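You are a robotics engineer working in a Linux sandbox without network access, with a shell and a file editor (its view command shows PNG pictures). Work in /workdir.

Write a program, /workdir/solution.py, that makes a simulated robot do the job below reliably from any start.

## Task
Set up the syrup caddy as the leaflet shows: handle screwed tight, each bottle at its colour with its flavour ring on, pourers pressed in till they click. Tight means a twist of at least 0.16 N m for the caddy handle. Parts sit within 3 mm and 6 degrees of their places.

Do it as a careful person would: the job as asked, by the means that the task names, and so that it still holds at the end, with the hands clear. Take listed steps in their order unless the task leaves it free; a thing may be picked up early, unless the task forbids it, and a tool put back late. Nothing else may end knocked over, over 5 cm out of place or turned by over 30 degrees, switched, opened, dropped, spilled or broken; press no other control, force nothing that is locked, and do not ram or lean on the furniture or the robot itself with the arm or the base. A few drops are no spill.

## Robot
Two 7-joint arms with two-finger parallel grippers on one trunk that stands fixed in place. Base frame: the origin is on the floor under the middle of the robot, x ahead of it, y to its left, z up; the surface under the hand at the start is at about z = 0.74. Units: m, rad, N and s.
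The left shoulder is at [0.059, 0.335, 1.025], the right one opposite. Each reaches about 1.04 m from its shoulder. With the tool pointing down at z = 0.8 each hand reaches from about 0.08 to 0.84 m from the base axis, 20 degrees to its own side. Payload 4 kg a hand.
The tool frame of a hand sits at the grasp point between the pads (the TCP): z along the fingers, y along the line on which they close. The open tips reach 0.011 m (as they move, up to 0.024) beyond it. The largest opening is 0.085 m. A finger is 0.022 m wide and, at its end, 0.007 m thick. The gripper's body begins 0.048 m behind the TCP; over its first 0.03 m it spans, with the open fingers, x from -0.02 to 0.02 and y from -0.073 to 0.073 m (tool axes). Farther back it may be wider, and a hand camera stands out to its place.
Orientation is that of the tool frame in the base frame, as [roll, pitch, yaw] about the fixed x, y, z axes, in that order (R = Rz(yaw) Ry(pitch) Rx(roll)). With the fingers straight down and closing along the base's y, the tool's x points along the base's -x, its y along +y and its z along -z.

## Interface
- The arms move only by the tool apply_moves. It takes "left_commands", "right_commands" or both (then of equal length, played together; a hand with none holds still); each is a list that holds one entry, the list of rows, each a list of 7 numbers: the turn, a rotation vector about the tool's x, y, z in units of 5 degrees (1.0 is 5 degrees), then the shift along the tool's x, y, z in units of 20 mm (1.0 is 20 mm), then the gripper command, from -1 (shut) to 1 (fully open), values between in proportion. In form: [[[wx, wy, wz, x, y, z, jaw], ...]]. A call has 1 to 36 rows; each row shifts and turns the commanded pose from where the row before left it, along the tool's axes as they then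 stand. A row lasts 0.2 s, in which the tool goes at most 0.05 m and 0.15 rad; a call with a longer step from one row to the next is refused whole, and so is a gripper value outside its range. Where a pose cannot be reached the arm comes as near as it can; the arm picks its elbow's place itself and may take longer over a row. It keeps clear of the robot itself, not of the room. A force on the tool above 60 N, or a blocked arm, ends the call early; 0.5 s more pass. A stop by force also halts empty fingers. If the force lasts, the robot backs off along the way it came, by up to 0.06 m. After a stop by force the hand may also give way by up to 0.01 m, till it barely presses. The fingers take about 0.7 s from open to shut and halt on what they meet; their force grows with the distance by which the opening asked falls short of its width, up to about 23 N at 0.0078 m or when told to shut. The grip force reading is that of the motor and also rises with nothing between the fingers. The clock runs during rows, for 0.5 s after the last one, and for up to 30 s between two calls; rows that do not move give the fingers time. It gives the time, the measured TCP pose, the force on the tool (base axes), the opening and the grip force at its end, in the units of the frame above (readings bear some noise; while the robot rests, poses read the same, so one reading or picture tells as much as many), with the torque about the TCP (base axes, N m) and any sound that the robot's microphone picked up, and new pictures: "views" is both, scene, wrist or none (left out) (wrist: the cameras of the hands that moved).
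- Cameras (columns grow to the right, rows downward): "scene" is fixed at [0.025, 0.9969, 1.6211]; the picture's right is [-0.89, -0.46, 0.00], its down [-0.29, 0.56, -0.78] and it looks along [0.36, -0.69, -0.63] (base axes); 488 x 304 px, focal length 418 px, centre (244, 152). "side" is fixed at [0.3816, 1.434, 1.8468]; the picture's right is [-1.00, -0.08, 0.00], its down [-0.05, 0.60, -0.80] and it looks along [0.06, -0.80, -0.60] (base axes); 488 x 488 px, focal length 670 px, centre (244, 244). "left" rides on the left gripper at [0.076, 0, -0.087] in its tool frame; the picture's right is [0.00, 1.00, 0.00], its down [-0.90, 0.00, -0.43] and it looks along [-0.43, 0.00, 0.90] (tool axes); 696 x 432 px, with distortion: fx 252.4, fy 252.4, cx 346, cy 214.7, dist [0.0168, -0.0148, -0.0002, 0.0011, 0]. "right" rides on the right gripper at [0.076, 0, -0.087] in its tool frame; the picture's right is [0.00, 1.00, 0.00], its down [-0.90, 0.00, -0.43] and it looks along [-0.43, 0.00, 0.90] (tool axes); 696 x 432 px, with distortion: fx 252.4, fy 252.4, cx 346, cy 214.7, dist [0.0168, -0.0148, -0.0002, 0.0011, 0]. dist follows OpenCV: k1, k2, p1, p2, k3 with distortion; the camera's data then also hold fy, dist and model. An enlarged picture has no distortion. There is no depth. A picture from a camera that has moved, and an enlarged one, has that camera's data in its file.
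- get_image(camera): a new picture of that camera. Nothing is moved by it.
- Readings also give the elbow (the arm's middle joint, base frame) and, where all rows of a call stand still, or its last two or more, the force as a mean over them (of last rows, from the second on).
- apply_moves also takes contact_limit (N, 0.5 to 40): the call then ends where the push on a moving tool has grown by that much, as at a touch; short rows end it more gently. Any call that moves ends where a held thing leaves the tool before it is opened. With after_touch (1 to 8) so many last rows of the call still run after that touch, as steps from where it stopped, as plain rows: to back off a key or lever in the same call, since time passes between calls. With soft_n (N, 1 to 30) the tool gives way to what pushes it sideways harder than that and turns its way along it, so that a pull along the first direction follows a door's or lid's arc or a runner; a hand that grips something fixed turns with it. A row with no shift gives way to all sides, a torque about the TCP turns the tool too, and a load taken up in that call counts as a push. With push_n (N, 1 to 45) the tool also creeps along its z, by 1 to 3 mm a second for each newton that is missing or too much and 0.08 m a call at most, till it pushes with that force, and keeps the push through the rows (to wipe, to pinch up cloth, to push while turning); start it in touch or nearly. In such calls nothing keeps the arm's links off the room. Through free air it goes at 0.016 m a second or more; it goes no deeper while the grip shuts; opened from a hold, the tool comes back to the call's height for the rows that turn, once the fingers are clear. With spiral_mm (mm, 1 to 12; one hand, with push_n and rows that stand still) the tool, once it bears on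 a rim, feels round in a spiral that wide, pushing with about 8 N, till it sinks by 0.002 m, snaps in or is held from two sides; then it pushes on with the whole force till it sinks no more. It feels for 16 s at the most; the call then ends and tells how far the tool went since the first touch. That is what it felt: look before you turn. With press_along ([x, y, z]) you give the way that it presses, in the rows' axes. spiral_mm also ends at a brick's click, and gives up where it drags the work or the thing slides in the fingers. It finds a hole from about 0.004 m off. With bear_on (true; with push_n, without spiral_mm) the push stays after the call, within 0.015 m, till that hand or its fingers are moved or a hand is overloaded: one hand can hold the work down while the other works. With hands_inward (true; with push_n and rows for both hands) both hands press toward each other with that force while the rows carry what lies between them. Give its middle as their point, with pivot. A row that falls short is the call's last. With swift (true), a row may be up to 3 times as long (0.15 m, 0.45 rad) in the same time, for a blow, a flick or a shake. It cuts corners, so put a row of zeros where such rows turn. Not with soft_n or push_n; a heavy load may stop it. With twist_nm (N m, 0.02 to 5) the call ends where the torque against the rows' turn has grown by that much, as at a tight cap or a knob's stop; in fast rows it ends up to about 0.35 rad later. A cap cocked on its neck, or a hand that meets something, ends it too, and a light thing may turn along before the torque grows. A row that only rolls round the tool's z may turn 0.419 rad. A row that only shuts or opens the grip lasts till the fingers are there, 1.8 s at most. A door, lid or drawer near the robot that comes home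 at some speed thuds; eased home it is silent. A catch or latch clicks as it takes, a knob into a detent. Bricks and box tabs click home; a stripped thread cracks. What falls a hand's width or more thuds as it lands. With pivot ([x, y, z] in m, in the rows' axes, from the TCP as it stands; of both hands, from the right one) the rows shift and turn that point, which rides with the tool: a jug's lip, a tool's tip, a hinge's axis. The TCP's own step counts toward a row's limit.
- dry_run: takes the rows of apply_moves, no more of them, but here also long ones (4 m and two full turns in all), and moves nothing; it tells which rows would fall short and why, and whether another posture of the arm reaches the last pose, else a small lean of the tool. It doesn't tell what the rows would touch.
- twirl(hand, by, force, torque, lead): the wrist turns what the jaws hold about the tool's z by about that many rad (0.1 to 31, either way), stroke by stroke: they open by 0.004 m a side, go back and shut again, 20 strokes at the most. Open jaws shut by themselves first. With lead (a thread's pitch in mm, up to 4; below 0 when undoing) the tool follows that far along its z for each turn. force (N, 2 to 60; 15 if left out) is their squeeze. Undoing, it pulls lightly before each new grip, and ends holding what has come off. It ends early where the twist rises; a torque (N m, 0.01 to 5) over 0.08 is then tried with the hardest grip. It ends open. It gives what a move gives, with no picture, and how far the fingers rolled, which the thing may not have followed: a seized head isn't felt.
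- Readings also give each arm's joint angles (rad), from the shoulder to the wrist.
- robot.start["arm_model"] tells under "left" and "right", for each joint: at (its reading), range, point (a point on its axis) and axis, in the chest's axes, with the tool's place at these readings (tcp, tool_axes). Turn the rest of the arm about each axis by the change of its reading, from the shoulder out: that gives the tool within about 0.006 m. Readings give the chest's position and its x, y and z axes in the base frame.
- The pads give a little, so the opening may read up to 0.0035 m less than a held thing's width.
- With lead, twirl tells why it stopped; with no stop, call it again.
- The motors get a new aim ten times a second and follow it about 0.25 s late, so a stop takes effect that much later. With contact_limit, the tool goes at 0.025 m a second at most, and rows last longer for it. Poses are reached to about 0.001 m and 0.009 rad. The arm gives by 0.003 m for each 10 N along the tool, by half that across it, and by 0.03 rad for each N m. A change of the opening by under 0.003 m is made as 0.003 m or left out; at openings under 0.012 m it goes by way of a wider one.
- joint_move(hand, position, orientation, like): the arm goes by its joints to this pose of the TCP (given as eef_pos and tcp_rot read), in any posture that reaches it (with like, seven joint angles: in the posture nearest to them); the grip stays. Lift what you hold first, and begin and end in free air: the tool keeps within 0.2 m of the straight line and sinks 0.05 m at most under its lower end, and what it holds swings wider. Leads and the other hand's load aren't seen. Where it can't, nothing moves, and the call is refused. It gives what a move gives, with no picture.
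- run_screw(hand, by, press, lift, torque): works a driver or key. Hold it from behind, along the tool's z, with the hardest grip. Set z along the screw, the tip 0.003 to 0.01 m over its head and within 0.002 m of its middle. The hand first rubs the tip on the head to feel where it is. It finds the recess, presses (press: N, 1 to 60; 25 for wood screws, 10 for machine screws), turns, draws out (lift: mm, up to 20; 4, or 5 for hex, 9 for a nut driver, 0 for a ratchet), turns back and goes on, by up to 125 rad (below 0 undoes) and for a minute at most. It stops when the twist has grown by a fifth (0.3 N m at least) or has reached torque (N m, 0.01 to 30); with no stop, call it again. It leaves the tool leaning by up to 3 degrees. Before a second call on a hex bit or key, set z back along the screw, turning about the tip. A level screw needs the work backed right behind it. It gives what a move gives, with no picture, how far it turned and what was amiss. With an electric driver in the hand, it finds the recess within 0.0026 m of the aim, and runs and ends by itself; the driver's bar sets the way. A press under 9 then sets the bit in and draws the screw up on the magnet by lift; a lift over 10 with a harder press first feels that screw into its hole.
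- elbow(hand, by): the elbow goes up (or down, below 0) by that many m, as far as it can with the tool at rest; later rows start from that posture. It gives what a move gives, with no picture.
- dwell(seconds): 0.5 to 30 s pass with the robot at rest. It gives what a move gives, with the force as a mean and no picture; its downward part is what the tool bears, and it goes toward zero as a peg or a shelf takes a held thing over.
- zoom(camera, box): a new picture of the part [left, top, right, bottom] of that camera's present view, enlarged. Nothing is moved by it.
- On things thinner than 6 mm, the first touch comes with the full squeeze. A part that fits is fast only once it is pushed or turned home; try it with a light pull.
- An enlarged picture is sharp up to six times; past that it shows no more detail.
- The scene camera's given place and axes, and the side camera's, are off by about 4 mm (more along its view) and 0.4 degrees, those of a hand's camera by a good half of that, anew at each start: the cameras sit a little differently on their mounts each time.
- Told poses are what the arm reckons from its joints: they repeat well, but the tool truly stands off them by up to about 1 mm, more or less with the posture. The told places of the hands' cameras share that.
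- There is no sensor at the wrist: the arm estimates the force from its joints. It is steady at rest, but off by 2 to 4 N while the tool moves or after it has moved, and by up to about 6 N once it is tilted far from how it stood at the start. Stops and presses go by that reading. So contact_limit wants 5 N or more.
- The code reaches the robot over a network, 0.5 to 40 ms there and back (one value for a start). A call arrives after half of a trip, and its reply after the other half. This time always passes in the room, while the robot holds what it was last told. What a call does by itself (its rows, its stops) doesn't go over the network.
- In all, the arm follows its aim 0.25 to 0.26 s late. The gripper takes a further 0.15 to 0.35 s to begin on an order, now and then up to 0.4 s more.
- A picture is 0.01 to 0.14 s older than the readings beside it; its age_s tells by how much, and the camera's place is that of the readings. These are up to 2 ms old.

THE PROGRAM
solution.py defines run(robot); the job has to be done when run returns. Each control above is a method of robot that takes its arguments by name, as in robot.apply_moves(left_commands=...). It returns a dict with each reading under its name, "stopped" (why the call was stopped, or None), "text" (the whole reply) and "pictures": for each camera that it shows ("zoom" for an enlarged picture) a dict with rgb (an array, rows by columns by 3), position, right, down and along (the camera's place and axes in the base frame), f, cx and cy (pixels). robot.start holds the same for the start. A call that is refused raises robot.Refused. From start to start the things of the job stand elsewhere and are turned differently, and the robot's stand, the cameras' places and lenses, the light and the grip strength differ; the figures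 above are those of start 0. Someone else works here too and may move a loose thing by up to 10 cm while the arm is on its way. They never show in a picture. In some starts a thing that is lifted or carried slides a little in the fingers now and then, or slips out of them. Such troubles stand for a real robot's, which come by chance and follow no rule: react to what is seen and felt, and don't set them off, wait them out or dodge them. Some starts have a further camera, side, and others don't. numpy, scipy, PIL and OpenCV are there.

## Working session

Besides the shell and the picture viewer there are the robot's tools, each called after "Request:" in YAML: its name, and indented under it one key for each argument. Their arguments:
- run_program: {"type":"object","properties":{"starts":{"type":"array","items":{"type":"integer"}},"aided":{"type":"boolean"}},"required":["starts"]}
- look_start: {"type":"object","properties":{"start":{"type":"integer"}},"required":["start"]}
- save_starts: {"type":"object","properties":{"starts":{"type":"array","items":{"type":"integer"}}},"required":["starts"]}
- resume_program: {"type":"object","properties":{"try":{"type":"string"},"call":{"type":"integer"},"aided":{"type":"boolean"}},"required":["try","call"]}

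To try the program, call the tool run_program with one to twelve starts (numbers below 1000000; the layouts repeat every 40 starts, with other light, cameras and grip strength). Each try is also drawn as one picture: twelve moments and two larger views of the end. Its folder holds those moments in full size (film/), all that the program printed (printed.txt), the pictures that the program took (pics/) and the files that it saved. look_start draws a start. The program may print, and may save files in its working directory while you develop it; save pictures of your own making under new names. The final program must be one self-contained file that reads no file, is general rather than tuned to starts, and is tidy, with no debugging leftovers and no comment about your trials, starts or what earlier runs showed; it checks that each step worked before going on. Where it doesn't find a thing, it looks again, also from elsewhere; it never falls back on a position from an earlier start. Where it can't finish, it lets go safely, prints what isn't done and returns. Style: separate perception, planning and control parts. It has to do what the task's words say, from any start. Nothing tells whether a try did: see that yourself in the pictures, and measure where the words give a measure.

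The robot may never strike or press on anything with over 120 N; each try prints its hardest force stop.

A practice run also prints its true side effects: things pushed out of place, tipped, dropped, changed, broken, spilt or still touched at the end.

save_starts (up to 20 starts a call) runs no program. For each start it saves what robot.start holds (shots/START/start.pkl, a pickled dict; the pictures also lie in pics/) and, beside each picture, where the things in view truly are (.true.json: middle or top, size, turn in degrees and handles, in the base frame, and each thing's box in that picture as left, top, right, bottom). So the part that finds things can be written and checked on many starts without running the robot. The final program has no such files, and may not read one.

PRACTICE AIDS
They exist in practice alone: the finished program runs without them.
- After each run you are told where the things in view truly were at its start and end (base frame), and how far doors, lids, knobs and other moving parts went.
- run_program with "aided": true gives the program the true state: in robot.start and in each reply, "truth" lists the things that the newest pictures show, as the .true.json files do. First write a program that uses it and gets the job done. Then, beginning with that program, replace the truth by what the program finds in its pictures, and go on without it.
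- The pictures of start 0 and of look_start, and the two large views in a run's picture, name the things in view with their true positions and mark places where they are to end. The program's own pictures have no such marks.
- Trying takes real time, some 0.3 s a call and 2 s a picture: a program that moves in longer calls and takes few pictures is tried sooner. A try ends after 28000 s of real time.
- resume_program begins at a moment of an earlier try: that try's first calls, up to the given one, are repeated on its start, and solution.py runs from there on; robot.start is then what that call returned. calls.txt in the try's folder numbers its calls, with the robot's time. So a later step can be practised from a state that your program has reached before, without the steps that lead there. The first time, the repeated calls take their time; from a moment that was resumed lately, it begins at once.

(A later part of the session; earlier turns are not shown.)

```bash
cd /workdir; cat src/20_view.py src/21_find.py
```

```text
# ======================================================================================
# Perception
# ======================================================================================

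TABLE_COLOUR = np.array([0.855, 0.69, 0.463])
FULL_SCALE = 220


def white_balance(rgb):
    """Channel gains that give the table top, which fills most of the picture, its own colour.

    The hue is read where the red channel is not clipped.
    """
    pixels = rgb[::3, ::3].reshape(-1, 3) / 255 + 0.01
    warm = pixels[(pixels[:, 0] > 1.3 * pixels[:, 2]) & (pixels[:, 0] < 1.5 * pixels[:, 1])]
    if len(warm) < 500:
        return np.ones(3)
    lit = warm[warm[:, 1] > 0.7 * np.percentile(warm[:, 1], 80)]
    unclipped = lit[lit[:, 0] < 0.98]
    hue = np.median(unclipped if len(unclipped) > 300 else lit, axis=0)
    return TABLE_COLOUR / hue * hue[1] / np.median(lit[:, 1])


def tone_map(colour, tone):
    """For each pixel, from 0 to 1, how surely it has the named paint."""
    if tone == "label":
        return np.max([tone_map(colour, flavour) for flavour in FLAVOURS], axis=0)
    r, g, b = np.moveaxis(np.log(colour + 0.03), -1, 0)
    top = colour.max(-1)
    if tone == "cherry":
        return ramp(r - np.maximum(g, b) - 0.6 * np.maximum(g - b, 0), 0.4, 0.62)
    if tone == "mint":
        return ramp(g - np.maximum(r, b), 0.06, 0.25)
    if tone == "grape":
        return ramp(np.minimum(r, b) - g, 0.06, 0.24) * ramp(b - r, -0.35, -0.1)
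    if tone == "lemon":
        return ramp(g - b - 1.5 * np.abs(r - g), 0.28, 0.55)
    if tone == "black":
        in_glare = ramp(top, 0.55, 0.4) * ramp(np.ptp([r, g, b], axis=0), 0.5, 0.35)
        return np.maximum(ramp(top, 0.38, 0.26) * ramp(np.ptp(colour, axis=-1), 0.10, 0.05), 0.4 * in_glare)
    if tone == "wood":
        return ramp(colour[..., 1], 0.47, 0.38) * ramp(r - b, 0.1, 0.25) * ramp(r - g, 0.8, 0.6)
    if tone == "brown":
        return ramp(r - g, 0.33, 0.45) * ramp(g - b, 0.1, 0.25)
    return ramp(colour.min(-1), 0.5, 0.62) * ramp(r - b, 0.38, 0.25)


class View:
    """One picture as a pinhole view with balanced colours."""

    def __init__(self, picture, gain, mount=np.eye(4), hand=None):
        rgb, self.focal = picture["rgb"], picture["f"]
        self.centre = np.array([picture["cx"], picture["cy"]]) - 0.5
        if "dist" in picture:
            matrix = np.array([[self.focal, 0, self.centre[0]], [0, self.focal, self.centre[1]], [0, 0, 1]])
            rgb = cv2.undistort(rgb, matrix, np.array(picture["dist"]))
        self.colour = np.clip(rgb * (gain * FULL_SCALE / 255) + 0.5, 0, 255).astype(np.uint8)
        self.size = np.array(rgb.shape[1::-1])
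        self.pose = frame(picture["position"], np.array([picture[k] for k in ("right", "down", "along")]).T) @ mount
        self.eye, self.hand = self.pose[:3, 3], hand
        self._tone, self._layers, self._free = None, {}, None

    def widened(self, tool, width, squeezed):
        """The view in which a soft part that the fingers squeeze has its own width again."""
        view, across = copy.copy(self), np.outer(tool[:3, 1], tool[:3, 1])
        view.pose = frame(self.eye, (np.eye(3) + (squeezed / width - 1) * across) @ self.pose[:3, :3])
        view.hand = Solid.union(gripper_blocks(width)).at(tool)
        return view

    def project(self, points):
        local = (points - self.eye) @ self.pose[:3, :3]
        return self.centre + self.focal * local[..., :2] / np.maximum(local[..., 2:], 1e-3)

    def sees(self, points, border=3):
        pixels = self.project(points)
        return ((pixels > border) & (pixels < self.size - 1 - border)).all(-1)

    def sees_past_hand(self, points):
        """Like sees, for many points that all lie beyond the fingers."""
        if self._free is None:
            pixels = np.stack(np.meshgrid(*(np.arange(0, n + 8, 8) for n in self.size)), -1)
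            rays = unit(np.dstack([(pixels - self.centre) / self.focal, np.ones(pixels.shape[:2])]))
            reach = self.hand.first_hits(self.eye, rays.reshape(-1, 3) @ self.pose[:3, :3].T)[0]
            self._free = cv2.erode(np.isinf(reach).reshape(pixels.shape[:2]).astype(np.uint8), np.ones((3, 3)))
        column, row = np.clip(self.project(points) / 8 + 0.5, 0, self.size // 8).astype(int).T
        return self.sees(points) & (self._free[row, column] > 0)

    def scale(self, point):
        """Pixels per metre at a point."""
        return self.focal / max((point - self.eye) @ self.pose[:3, 2], 0.02)

    def sample(self, tone, blur, pixels):
        """Red, green, blue and tone at the pixels, after blurring by about so many pixels."""
        level = int(np.clip(round(np.log2(blur)), -1, 5))
        if tone != self._tone:
            tones = tone_map(cv2.GaussianBlur(self.colour, (0, 0), 0.7) * np.float32(1 / FULL_SCALE), tone)
            self._tone, self._layers = tone, {None: np.dstack([self.colour, (tones * FULL_SCALE).astype(np.uint8)])}
        if level not in self._layers:
            self._layers[level] = cv2.GaussianBlur(self._layers[None], (0, 0), 2.0**level)
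        grid = np.ascontiguousarray(pixels.reshape(-1, pixels.shape[-2], 2), np.float32)
        values = cv2.remap(self._layers[level], grid, None, cv2.INTER_LINEAR, borderMode=cv2.BORDER_REPLICATE)
        return values.reshape(pixels.shape[:-1] + (4,)) * np.float32(1 / FULL_SCALE)


class Probes:
    """The visible outline points of a model in one view, and what should show at each."""

    def __init__(self, model, pose, view, around=None, stride=1):
        points, ways, blocks, roles = (a[::stride] for a in model.outline(place(inverse(pose), view.eye)))
        self.model, self.view = model, view
        world = place(pose, points)
        across = np.cross(ways @ pose[:3, :3].T, unit(world - view.eye))
        length, across = np.where(roles == FILL, 1.0, np.linalg.norm(across, axis=1)), unit(across)
        own = model.solid.only(model.solid.paints != "glass").at(pose)
        reach, paints = Solid.union([own] + self._nearby(place(pose, model.middle), around)).first_hits(
            view.eye, unit(np.r_[world - 3e-4 * across, world + 3e-4 * across] - view.eye))
        reach, paints = reach.reshape(2, -1), paints.reshape(2, -1)
        seen = (reach.max(0) > np.linalg.norm(world - view.eye, axis=1) - 0.001) & view.sees(world)
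        toned, glass = paints == model.tone, model.solid.paints[blocks] == "glass"
        seen &= toned.all(0) | (roles != FILL)
        sign = (toned[0] * 1.0 - toned[1]) * (roles == EDGE) * ~glass
        faint = glass | (paints[0] == paints[1])
        weight = length * np.where((sign != 0) | (roles != EDGE), 1.0, np.where(faint, 0.25, 0.6))
        self.points, self.ways, self.roles = points[seen], ways[seen], roles[seen]
        self.sign, self.weight = sign[seen], weight[seen]

    def _nearby(self, middle, around):
        solids = [s for s in (around, self.view.hand) if s is not None]
        ray = unit(middle - self.view.eye)
        return [s.only((np.linalg.norm(np.cross(s.centres - middle, ray), axis=1) < s.bounds + self.model.radius)
                       & (s.paints != "room")) for s in solids]

    def normals(self, pose):
        """World points, their pixels and the outline's normals in the picture."""
        world = place(pose, self.points)
        pixels = self.view.project(world)
        way = unit(self.view.project(world + 1e-4 * self.ways @ pose[:3, :3].T) - pixels)
        return world, pixels, np.c_[way[:, 1], -way[:, 0]]

    def responses(self, pixels, normals, width, sharp=False):
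        """From 0 to 1, how well the picture agrees with each probe at the given pixels."""
        before, on, after = (self.view.sample(self.model.tone, width / 2, pixels + k * width * normals)
                             for k in (-1, 0, 1))
        step = before - after
        contrast = np.sqrt((step[..., :3] ** 2).sum(-1))
        contrast = contrast / (contrast + (0.3 if sharp else 0.15))
        toned = self.sign * step[..., 3]
        if sharp:
            toned = contrast * ramp(toned, -0.3, 0.15)
        ridge = np.maximum((on - (before + after) / 2)[..., :3].mean(-1), 0)
        edge = np.where(self.sign != 0, toned, contrast)
        return np.choose(self.roles, [edge, ridge / (ridge + 0.08), on[..., 3] * (not sharp)])

    def crisp_edges(self, pixels, normals, reach):
        """From 0 to 1, whether a crisp edge runs the right way at each whole pixel across each probe."""
        across, along = np.arange(-reach - 3, reach + 4)[:, None, None, None], np.array([-1.5, 0.0, 1.5])[:, None, None]
        grid = pixels + across * normals + along * np.c_[normals[:, 1], -normals[:, 0]]
        patch = np.sqrt(self.view.sample(self.model.tone, 1, grid)[..., :3])
        step = np.linalg.norm((patch[2:] - patch[:-2]).mean(1), axis=-1)
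        skew = np.linalg.norm(patch[3:-3, 2] - patch[3:-3, 0], axis=-1) / 1.5
        peak = step[2:-2] - np.minimum(step[:-4], step[4:])
        return ramp(peak, 0.008, 0.025) * ramp(skew / (step[2:-2] + 1e-6), 0.45, 0.2)

    def tally(self, pose, play):
        """Edges found and expected, paint found and expected; the view may be off by the play in m."""
        world, pixels, normals = self.normals(pose)
        scale, fill = self.view.scale(world.mean(0)), self.roles == FILL
        slack, shifts = int(max(1, round(0.0004 * scale))), lattice(play * scale, max(1.0, play * scale / 3))[:, :2]
        steps = np.round(shifts @ normals.T).astype(int)
        reach = slack + np.abs(steps).max()
        crisp = cv2.dilate(self.crisp_edges(pixels, normals, reach), np.ones((2 * slack + 1, 1)))
        weight, painted = self.weight * ~fill, fill | (self.sign != 0)
        found = np.take_along_axis(crisp, steps + reach, 0) @ weight
        inside = pixels + shifts[found.argmax()] - (self.sign * max(1.5, 0.001 * scale))[:, None] * normals
        return found.max(), weight.sum(), self.view.sample(self.model.tone, 1, inside)[:, 3] @ painted, painted.sum()


def agreement(model, pose, views, around=None):
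    """From 0 to 1: the share of a model's edges that the pictures show, if they also show its paint."""
    totals = np.array([0.0, 4.0, 4.0, 10.0])
    for view in views:
        probes = Probes(model, pose, view, around)
        if len(probes.points):
            totals += probes.tally(pose, 0.001 * (len(views) > 1))
    return totals[0] / totals[1] * ramp(totals[2] / totals[3], 0.0, 0.3)


def facing(views, model, pose):
    """The views that show a good part of a thing."""
    return [view for view in views if view.sees(place(pose, model.skin)).mean() > 0.35]


def scan(model, pose, views, width, offsets=np.zeros((1, 3)), around=None, stride=1):
    """The match, from 0 to 1, of a model at a pose shifted by each of the offsets."""
    total, count = np.zeros(len(offsets)), 1e-9
    for view in views:
        probes = Probes(model, pose, view, around, stride)
        if len(probes.points):
            world, _, normals = probes.normals(pose)
            pixels = view.project(world + offsets[:, None])
            span = max(1.3, width * view.scale(world.mean(0)))
            total += probes.responses(pixels, normals, span) @ probes.weight
            count += probes.weight.sum()
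    return total / (count + 8.0 / stride)


def refine(model, pose, views, widths, spreads, around=None, prior=None):
    """Fit a pose to the pictures' edges, searching within ever smaller widths.

    The six spreads (m, rad; along the base axes, or a 6 x 6 covariance) say how far the pose
    may be from the prior one.  Each view may be a little off as a whole.
    """
    prior = pose if prior is None else prior
    stiffness = np.linalg.inv(spreads if np.ndim(spreads) == 2 else np.diag(np.square(spreads)))
    slack = np.zeros((len(views), 2))
    for width in widths:
        all_probes = [Probes(model, pose, view, around) for view in views]
        for _ in range(2):
            pivot = place(pose, model.middle)
            away = np.r_[pivot - place(prior, model.middle), turn_vector(pose[:3, :3] @ prior[:3, :3].T)]
            rows = [_edge_rows(p, pose, pivot, width, shift) for p, shift in zip(all_probes, slack)]
            step, slack = _solve_edges(rows, views, pivot, stiffness, away, slack)
            spin = turn(step[3:])
            pose = frame(pivot + step[:3] - spin @ pivot, spin) @ pose
    return pose


def _edge_rows(probes, pose, pivot, width, shift):
    """For each probe: how its pixel follows the pose, how far off the edge is, and its trust."""
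    view = probes.view
    if len(probes.points) < 5:
        return np.zeros((0, 8)), np.zeros(0), np.zeros(0), 1.0
    world, pixels, normals = probes.normals(pose)
    reach = max(2.0, width * view.scale(pivot))
    steps = np.linspace(-reach, reach, 15)
    line = pixels + shift + steps[:, None, None] * normals
    response = probes.responses(line, normals, max(1.2, reach / 3.5), sharp=True)
    best = np.clip((response * (1 - 0.35 * (steps / reach)[:, None] ** 2)).argmax(0), 1, 13)
    low, peak, high = (response[best + k, np.arange(len(best))] for k in (-1, 0, 1))
    fraction = np.clip((high - low) / np.maximum(2 * (2 * peak - low - high), 1e-6), -0.7, 0.7)
    miss = steps[best] + fraction * (steps[1] - steps[0])
    moves = np.stack([((view.project(world + 1e-4 * axis) - pixels) * normals).sum(1) / 1e-4 for axis in np.eye(3)], 1)
    trust = probes.weight * ramp(peak, 0.06, 0.4) * (peak + 0.02 > np.maximum(low, high))
    return np.c_[moves, np.cross(world - pivot, moves), normals], miss, trust, max(0.7, reach / 4)


def _solve_edges(rows, views, pivot, stiffness, away, slack):
    """A robust least-squares step for the pose and for each view's own shift."""
    size = 6 + slack.size
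    base, pull, blocks = np.zeros((size, size)), np.zeros(size), []
    base[:6, :6], pull[:6] = stiffness, -stiffness @ away
    for i, (view, (jacobian, miss, trust, noise)) in enumerate(zip(views, rows)):
        own = slice(6 + 2 * i, 8 + 2 * i)
        give = (0.002 * view.focal if len(views) > 1 else 0.01) ** -2
        base[own, own], pull[own] = give * np.eye(2), -give * slack[i]
        wide = np.zeros((len(miss), size))
        wide[:, :6], wide[:, own] = jacobian[:, :6], jacobian[:, 6:]
        blocks.append(np.c_[wide / noise, miss / noise, trust])
    table = np.concatenate(blocks)
    jacobian, miss, trust, step = table[:, :-2], table[:, -2], table[:, -1], np.zeros(size)
    for softness in (3.0, 1.5, 1.0, 1.0):
        weight = 0.25 * trust / (1 + ((miss - jacobian @ step) / softness) ** 2) ** 2
        step = np.linalg.solve(base + (jacobian.T * weight) @ jacobian, pull + (jacobian.T * weight) @ miss)
    return step[:6], slack + step[6:].reshape(-1, 2)


PART_KINDS = ("handle", "bottle", "ring", "pourer")
FREE = (0.01, 0.01, 0.01, 0.3, 0.3, 0.3)
RESTING = (0.01, 0.01, 0.003, 0.15, 0.15, 0.3)
FLAT = (0.02, 0.02, 0.0005, 0.002, 0.002, 0.1)
UNTURNED = (0.003, 0.003, 0.001, 0.0001, 0.0001, 0.0001)
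PINCH = 0.013 * Z
UPRIGHT = rad(5)
SWINGS = np.r_[-48:-12:4, -12:12:2, 12:49:4]


def camera_mount(view, tool):
    """How the camera truly sits relative to its told place, from a view of the open pads."""
    edges = np.r_[PAD_EDGES, np.multiply(PAD_EDGES, (1, -1, 1))] @ tool[:3, :3].T
    starts, ends, dark_sides = (edges[:, i, None] for i in range(3))
    points = tool[:3, 3] + starts + np.linspace(0, 1, 12)[:, None] * (ends - starts)
    along, darker = (unit(view.project(points + 1e-4 * unit(way)) - view.project(points)).reshape(-1, 2)
                     for way in (ends - starts, dark_sides))
    normals, best = unit(darker - along * (darker * along).sum(1, keepdims=True)), np.zeros(3)
    for reach, step, width in ((0.012, 0.001, 4), (0.0016, 0.0004, 2), (0.0005, 0.0001, 1)):
        offsets = best + lattice(reach, step, spread(reach, step))
        pixels = view.project(points.reshape(-1, 3) + offsets[:, None])
        light, dark = (view.sample("black", width / 2, pixels + k * width * normals)[..., :3].mean(-1) for k in (-1, 1))
        best = offsets[np.tanh(1.25 * np.log((light + 0.05) / (dark + 0.05))).mean(1).argmax()]
    return frame(-best @ view.pose[:3, :3])


def judged(model, pose, views, around=None):
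    """A thing with its match; a part, which must rest on something, loses by floating or sinking in."""
    match = agreement(model, pose, facing(views, model, pose), around)
    if model.kind in PART_KINDS:
        clearance = around.distances(place(pose, np.r_[model.skin, [model.middle]])).min()
        match *= 1 - 0.3 * ramp(clearance, 0.003, 0.01) - 0.5 * ramp(-clearance, 0.004, 0.012)
    return Thing(model, pose, match)


def promising(model, guesses, views, offsets, width, around=None):
    """Each guessed pose at its best offset, with a rough match."""
    for pose in guesses:
        matches = scan(model, pose, views, width, offsets, around, stride=3)
        yield Thing(model, shifted(pose, offsets[matches.argmax()]), matches.max())


def best_of(things):
    return max(things, key=lambda thing: thing.match)


def find_fixture(model, views, centre, reach, step, heading=0.0):
    """A large thing that stands on the table within reach of a centre, turned about to a heading."""
    guesses = [frame((*centre[:2], TABLE_Z), about(Z, heading + yaw)) for yaw in rad(np.arange(-24, 25, 6))]
    rough = best_of(promising(model, guesses, views, lattice(reach, step), 0.7 * step))
    return judged(model, refine(model, rough.pose, views, np.geomspace(step, 0.002, 4), FLAT), views)


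def hot_spots(views, tone, size, points, count):
    """The points, well apart, at which the views agree that they show a small patch of the tone."""
    values = np.full((len(views), len(points)), np.nan)
    for row, view in zip(values, views):
        inside = np.flatnonzero(view.sees_past_hand(points))
        if len(inside):
            pixels = np.resize(view.project(points[inside]), (len(inside) // 1000 + 1, 1000, 2))
            blur = size * view.scale(points[inside].mean(0))
            tones = view.sample(tone, blur, pixels)[..., 3] - view.sample(tone, 4 * blur, pixels)[..., 3]
            row[inside] = np.sqrt(np.maximum(tones.ravel()[:len(inside)], 0))
    score = (np.nansum(values, 0) / (np.isfinite(values).sum(0) + 1)) ** 2
    spots = []
    while len(spots) < count and score.max() > 0.05:
        spots.append(points[score.argmax()])
        score[np.linalg.norm(points[:, :2] - spots[-1][:2], axis=1) < 3.8 * size] = 0
    return spots


def resting_poses(model, spot):
    """The ways in which a part whose middle is near a spot may have come to rest; upright ones first."""
    tilts = {"ring": {0: 1, 25: 6, 90: 4}, "pourer": {0: 1, 68: 8, 90: 12, 112: 12},
             "bottle": {0: 1, 90: 12}, "handle": {0: 1, 86: 24}}[model.kind]
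    for tilt, count in tilts.items():
        for k in range(count):
            axes = about(Z, 2 * np.pi * k / count) @ about(Y, rad(tilt))
            poses = [model.resting(spot, axes, level) for level in [TABLE_Z] + [TABLE_Z + BOARD_TOP] * (tilt == 0)]
            high = spot[2] > place(poses[-1], model.middle)[2] + 0.025
            yield from [poses[0], frame(spot - axes @ model.middle, axes)] if high else poses


def find_at(model, views, spot, around, reach=0.016):
    """The best pose for a part whose coloured middle is near a spot."""
    views = [view for view in views if view.sees_past_hand(spot[None])[0]]
    views = sorted(views, key=lambda v: -v.scale(spot) * (0.4 + v.sees(spot, 0.03 * v.scale(spot))))[:4]
    if not views:
        return Thing(model, frame(spot))
    width = 0.003 if model.kind == "pourer" else 0.004
    rough = list(promising(model, resting_poses(model, spot), views[:3], lattice(reach, width), width))
    rough = [best_of(rough[:2])] + sorted(rough[2:], key=lambda thing: -thing.match)[:2]

    def settled(pose):
        pose = refine(model, pose, views, np.geomspace(1.2 * width, 0.001, 3), RESTING, around)
        return judged(model, pose, views, around)

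    best = best_of(settled(thing.pose) for thing in rough)
    if model.kind in ("bottle", "ring"):
        best = best_of([best, settled(best.pose @ frame(2 * model.middle, about(X, np.pi)))])
    return best


def find_parts(model, views, points, around, wanted=1):
    """The best matches for a kind of part among the points, best first."""
    size = 0.006 if model.kind == "pourer" else 0.009
    found = [find_at(model, views, spot, around) for spot in hot_spots(views, model.tone, size, points, wanted + 4)]
    distinct = []
    for thing in sorted(found, key=lambda t: -t.match):
        if all(np.linalg.norm(thing.middle - other.middle) > 0.022 for other in distinct):
            distinct.append(thing)
    return distinct


def spout_turn(pose, views, around):
    """By how much an upright pourer is turned: in each view, the way in which its spout bends off its body."""
    bodies = [refine(POURER_BODY, pose, [view], (0.0015, 0.0008, 0.0005), UNTURNED, around) for view in views]

    def edge_share(angle):
        totals = np.array([0.0, 4.0])
        for view, body in zip(views, bodies):
            probes = Probes(SPOUT_END, spun(body, angle), view)
            totals += probes.tally(spun(body, angle), 0.001)[:2] if len(probes.points) else 0.0
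        return totals[0] / totals[1]

    angles, lifts = rad(np.arange(0, 360, 8)), np.outer(np.linspace(-0.001, 0.0005, 11), Z)
    shares = np.array([edge_share(angle) for angle in angles])
    angles = angles[(np.roll(shares, 1) + shares + np.roll(shares, -1)).argmax()] + rad(np.arange(-14, 15))
    matches = np.array([sum(scan(SPOUT_END, spun(body, angle), [view], 0.0002, lifts)
                            for view, body in zip(views, bodies)) for angle in angles])
    return np.average(angles, weights=np.maximum(matches - matches.max() + 0.04, 0).sum(1))


def with_spout(body, views, around):
    """A pourer's full pose, from that of its round body."""
    if tilt_of(body.pose) < UPRIGHT:
        pose = frame(body.middle - POURER.middle)
        return Thing(POURER, spun(pose, spout_turn(pose, views, around)), body.match)
    turns = [spun(body.pose, angle) for angle in rad(np.arange(0, 360, 12))]
    pose = max(turns, key=lambda pose: scan(POURER, pose, views, 0.0012, around=around)[0])
    return judged(POURER, refine(POURER, pose, views, (0.002, 0.001, 0.0007), FREE, around), views, around)


def followed(thing, views, around):
    """A thing fitted anew near the pose that it is believed to have."""
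    views = facing(views, thing.model, thing.pose)
    if not views:
        return Thing(thing.model, thing.pose)
    offsets = lattice(0.006, 0.002)
    matches = scan(thing.model, thing.pose, views, 0.002, offsets, around, stride=2)
    start = shifted(thing.pose, offsets[(matches - 4 * np.linalg.norm(offsets, axis=1)).argmax()])
    if thing.model.kind not in PART_KINDS:
        spreads = FLAT
    else:
        swivel = 0.005 + 0.15 * np.sin(tilt_of(thing.pose))
        spreads = RESTING if len(views) > 1 else (0.005, 0.005, 0.0003, 0.01, 0.01, swivel)
    pose = refine(thing.model, start, views, (0.002, 0.001, 0.0006), spreads, around, thing.pose)
    return judged(thing.model, pose, views, around)


def refound(thing, views, around):
    """A part fitted anew near its believed place, however it has come to rest there."""
    return best_of([followed(thing, views, around), find_at(thing.model, views, thing.middle, around, 0.024)])


def levelled(thing, level, views, around):
    """A part that stands nearly straight at about a level, or seems sunk in the table, made to rest exactly."""
    model, axes = thing.model, thing.pose[:3, :3]
    lowest = place(thing.pose, model.skin)[:, 2].min()
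    if abs(axes[2, 2]) > np.cos(UPRIGHT) and abs(level - lowest) < 0.007:
        pose = model.resting(thing.middle, swing_to(axes[:, 2], np.sign(axes[2, 2]) * Z) @ axes, level)
    elif lowest < TABLE_Z:
        pose = model.resting(thing.middle, axes, TABLE_Z)
    else:
        return thing
    return Thing(model, refine(model, pose, views, (0.003, 0.0015, 0.0007), FLAT, around), thing.match)


def fit_held(model, in_hand, tool, view, around):
    """Where a held part lies in the tool's frame, and its match, which is 0 if other things hide it.

    The fingers need not meet in the hand's very middle.  The part is taken to have slid down,
    crept in or swung between them only where that fits clearly better.
    """
    shown, whole = (Probes(model, tool @ in_hand, view, hiding).weight.sum() for hiding in (around, None))
    if shown < 0.5 * whole:
        return in_hand, 0.0
    down = tool[:3, :3] @ (-tool[2, :3] * (1, 0, 1))
    slides = np.r_[np.outer(np.linspace(0, 0.02, 21), down), np.outer(np.linspace(0.001, 0.01, 10), -tool[:3, 2])]

    def fitted(pose, slide, swing):
        own = np.diag([0.0008, 0.0005, 0.0008, 0.005, swing, 0.005]) ** 2
        own[3:, 3:] += 0.03**2 * np.outer(in_hand[:3, 2], in_hand[:3, 2])
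        lever = np.kron(np.eye(2), tool[:3, :3])
        lever[:3, 3:] = np.cross(np.eye(3), place(pose, model.middle) - place(tool, PINCH)).T @ tool[:3, :3]
        spreads = lever @ own @ lever.T
        spreads[:3, :3] += slide**2 * np.outer(down, down)
        pose = refine(model, pose, [view], (0.002, 0.001, 0.0005), spreads, around)
        match = agreement(model, pose, [view], around)
        return (match + scan(model, pose, [view], 0.0007, around=around)[0]) / 2, Thing(model, pose, match)

    def slipped(angle):
        pose = tool @ frame(PINCH + aside * Y, about(Y, angle)) @ frame(-PINCH) @ in_hand
        doubts = 3 * np.linalg.norm(slides, axis=1) + 0.1 * abs(angle)
        merits = scan(model, pose, [view], 0.001, slides, around) - doubts
        return merits.max(), doubts[merits.argmax()], shifted(pose, slides[merits.argmax()])

    fits = {aside: fitted(tool @ shifted(in_hand, aside * Y), 0.001, 0.012) for aside in (0.0, -0.002, 0.002)}
    aside = max(fits, key=lambda aside: fits[aside][0] - 15 * abs(aside))
    to_beat, best = fits[aside][0] + 0.03, fits[aside][1]
    for _, doubt, pose in sorted(map(slipped, rad(SWINGS)), key=lambda slip: -slip[0])[:3]:
        merit, other = fitted(pose, 0.002, 0.04)
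        if merit - doubt > to_beat:
            to_beat, best = merit - doubt, other
    return inverse(tool) @ best.pose, best.match


def label_order(caddy, views):
    """The flavours of the caddy's cups, read from the labels in front of them."""
    shares = np.zeros((4, 4))
    for cup, y in enumerate(CUP_PLACES):
        points = place(caddy.pose, lattice((0.004, 0.018), 0.004) + (-0.0375, y, 0.0187))
        for view in views:
            if view.sees_past_hand(points).all():
                shares[cup] += [view.sample(f, 1, view.project(points))[..., 3].mean() for f in FLAVOURS]
    order = max(itertools.permutations(range(4)), key=lambda order: np.sqrt(shares[range(4), order]).sum())
    return [FLAVOURS[i] for i in order]
```

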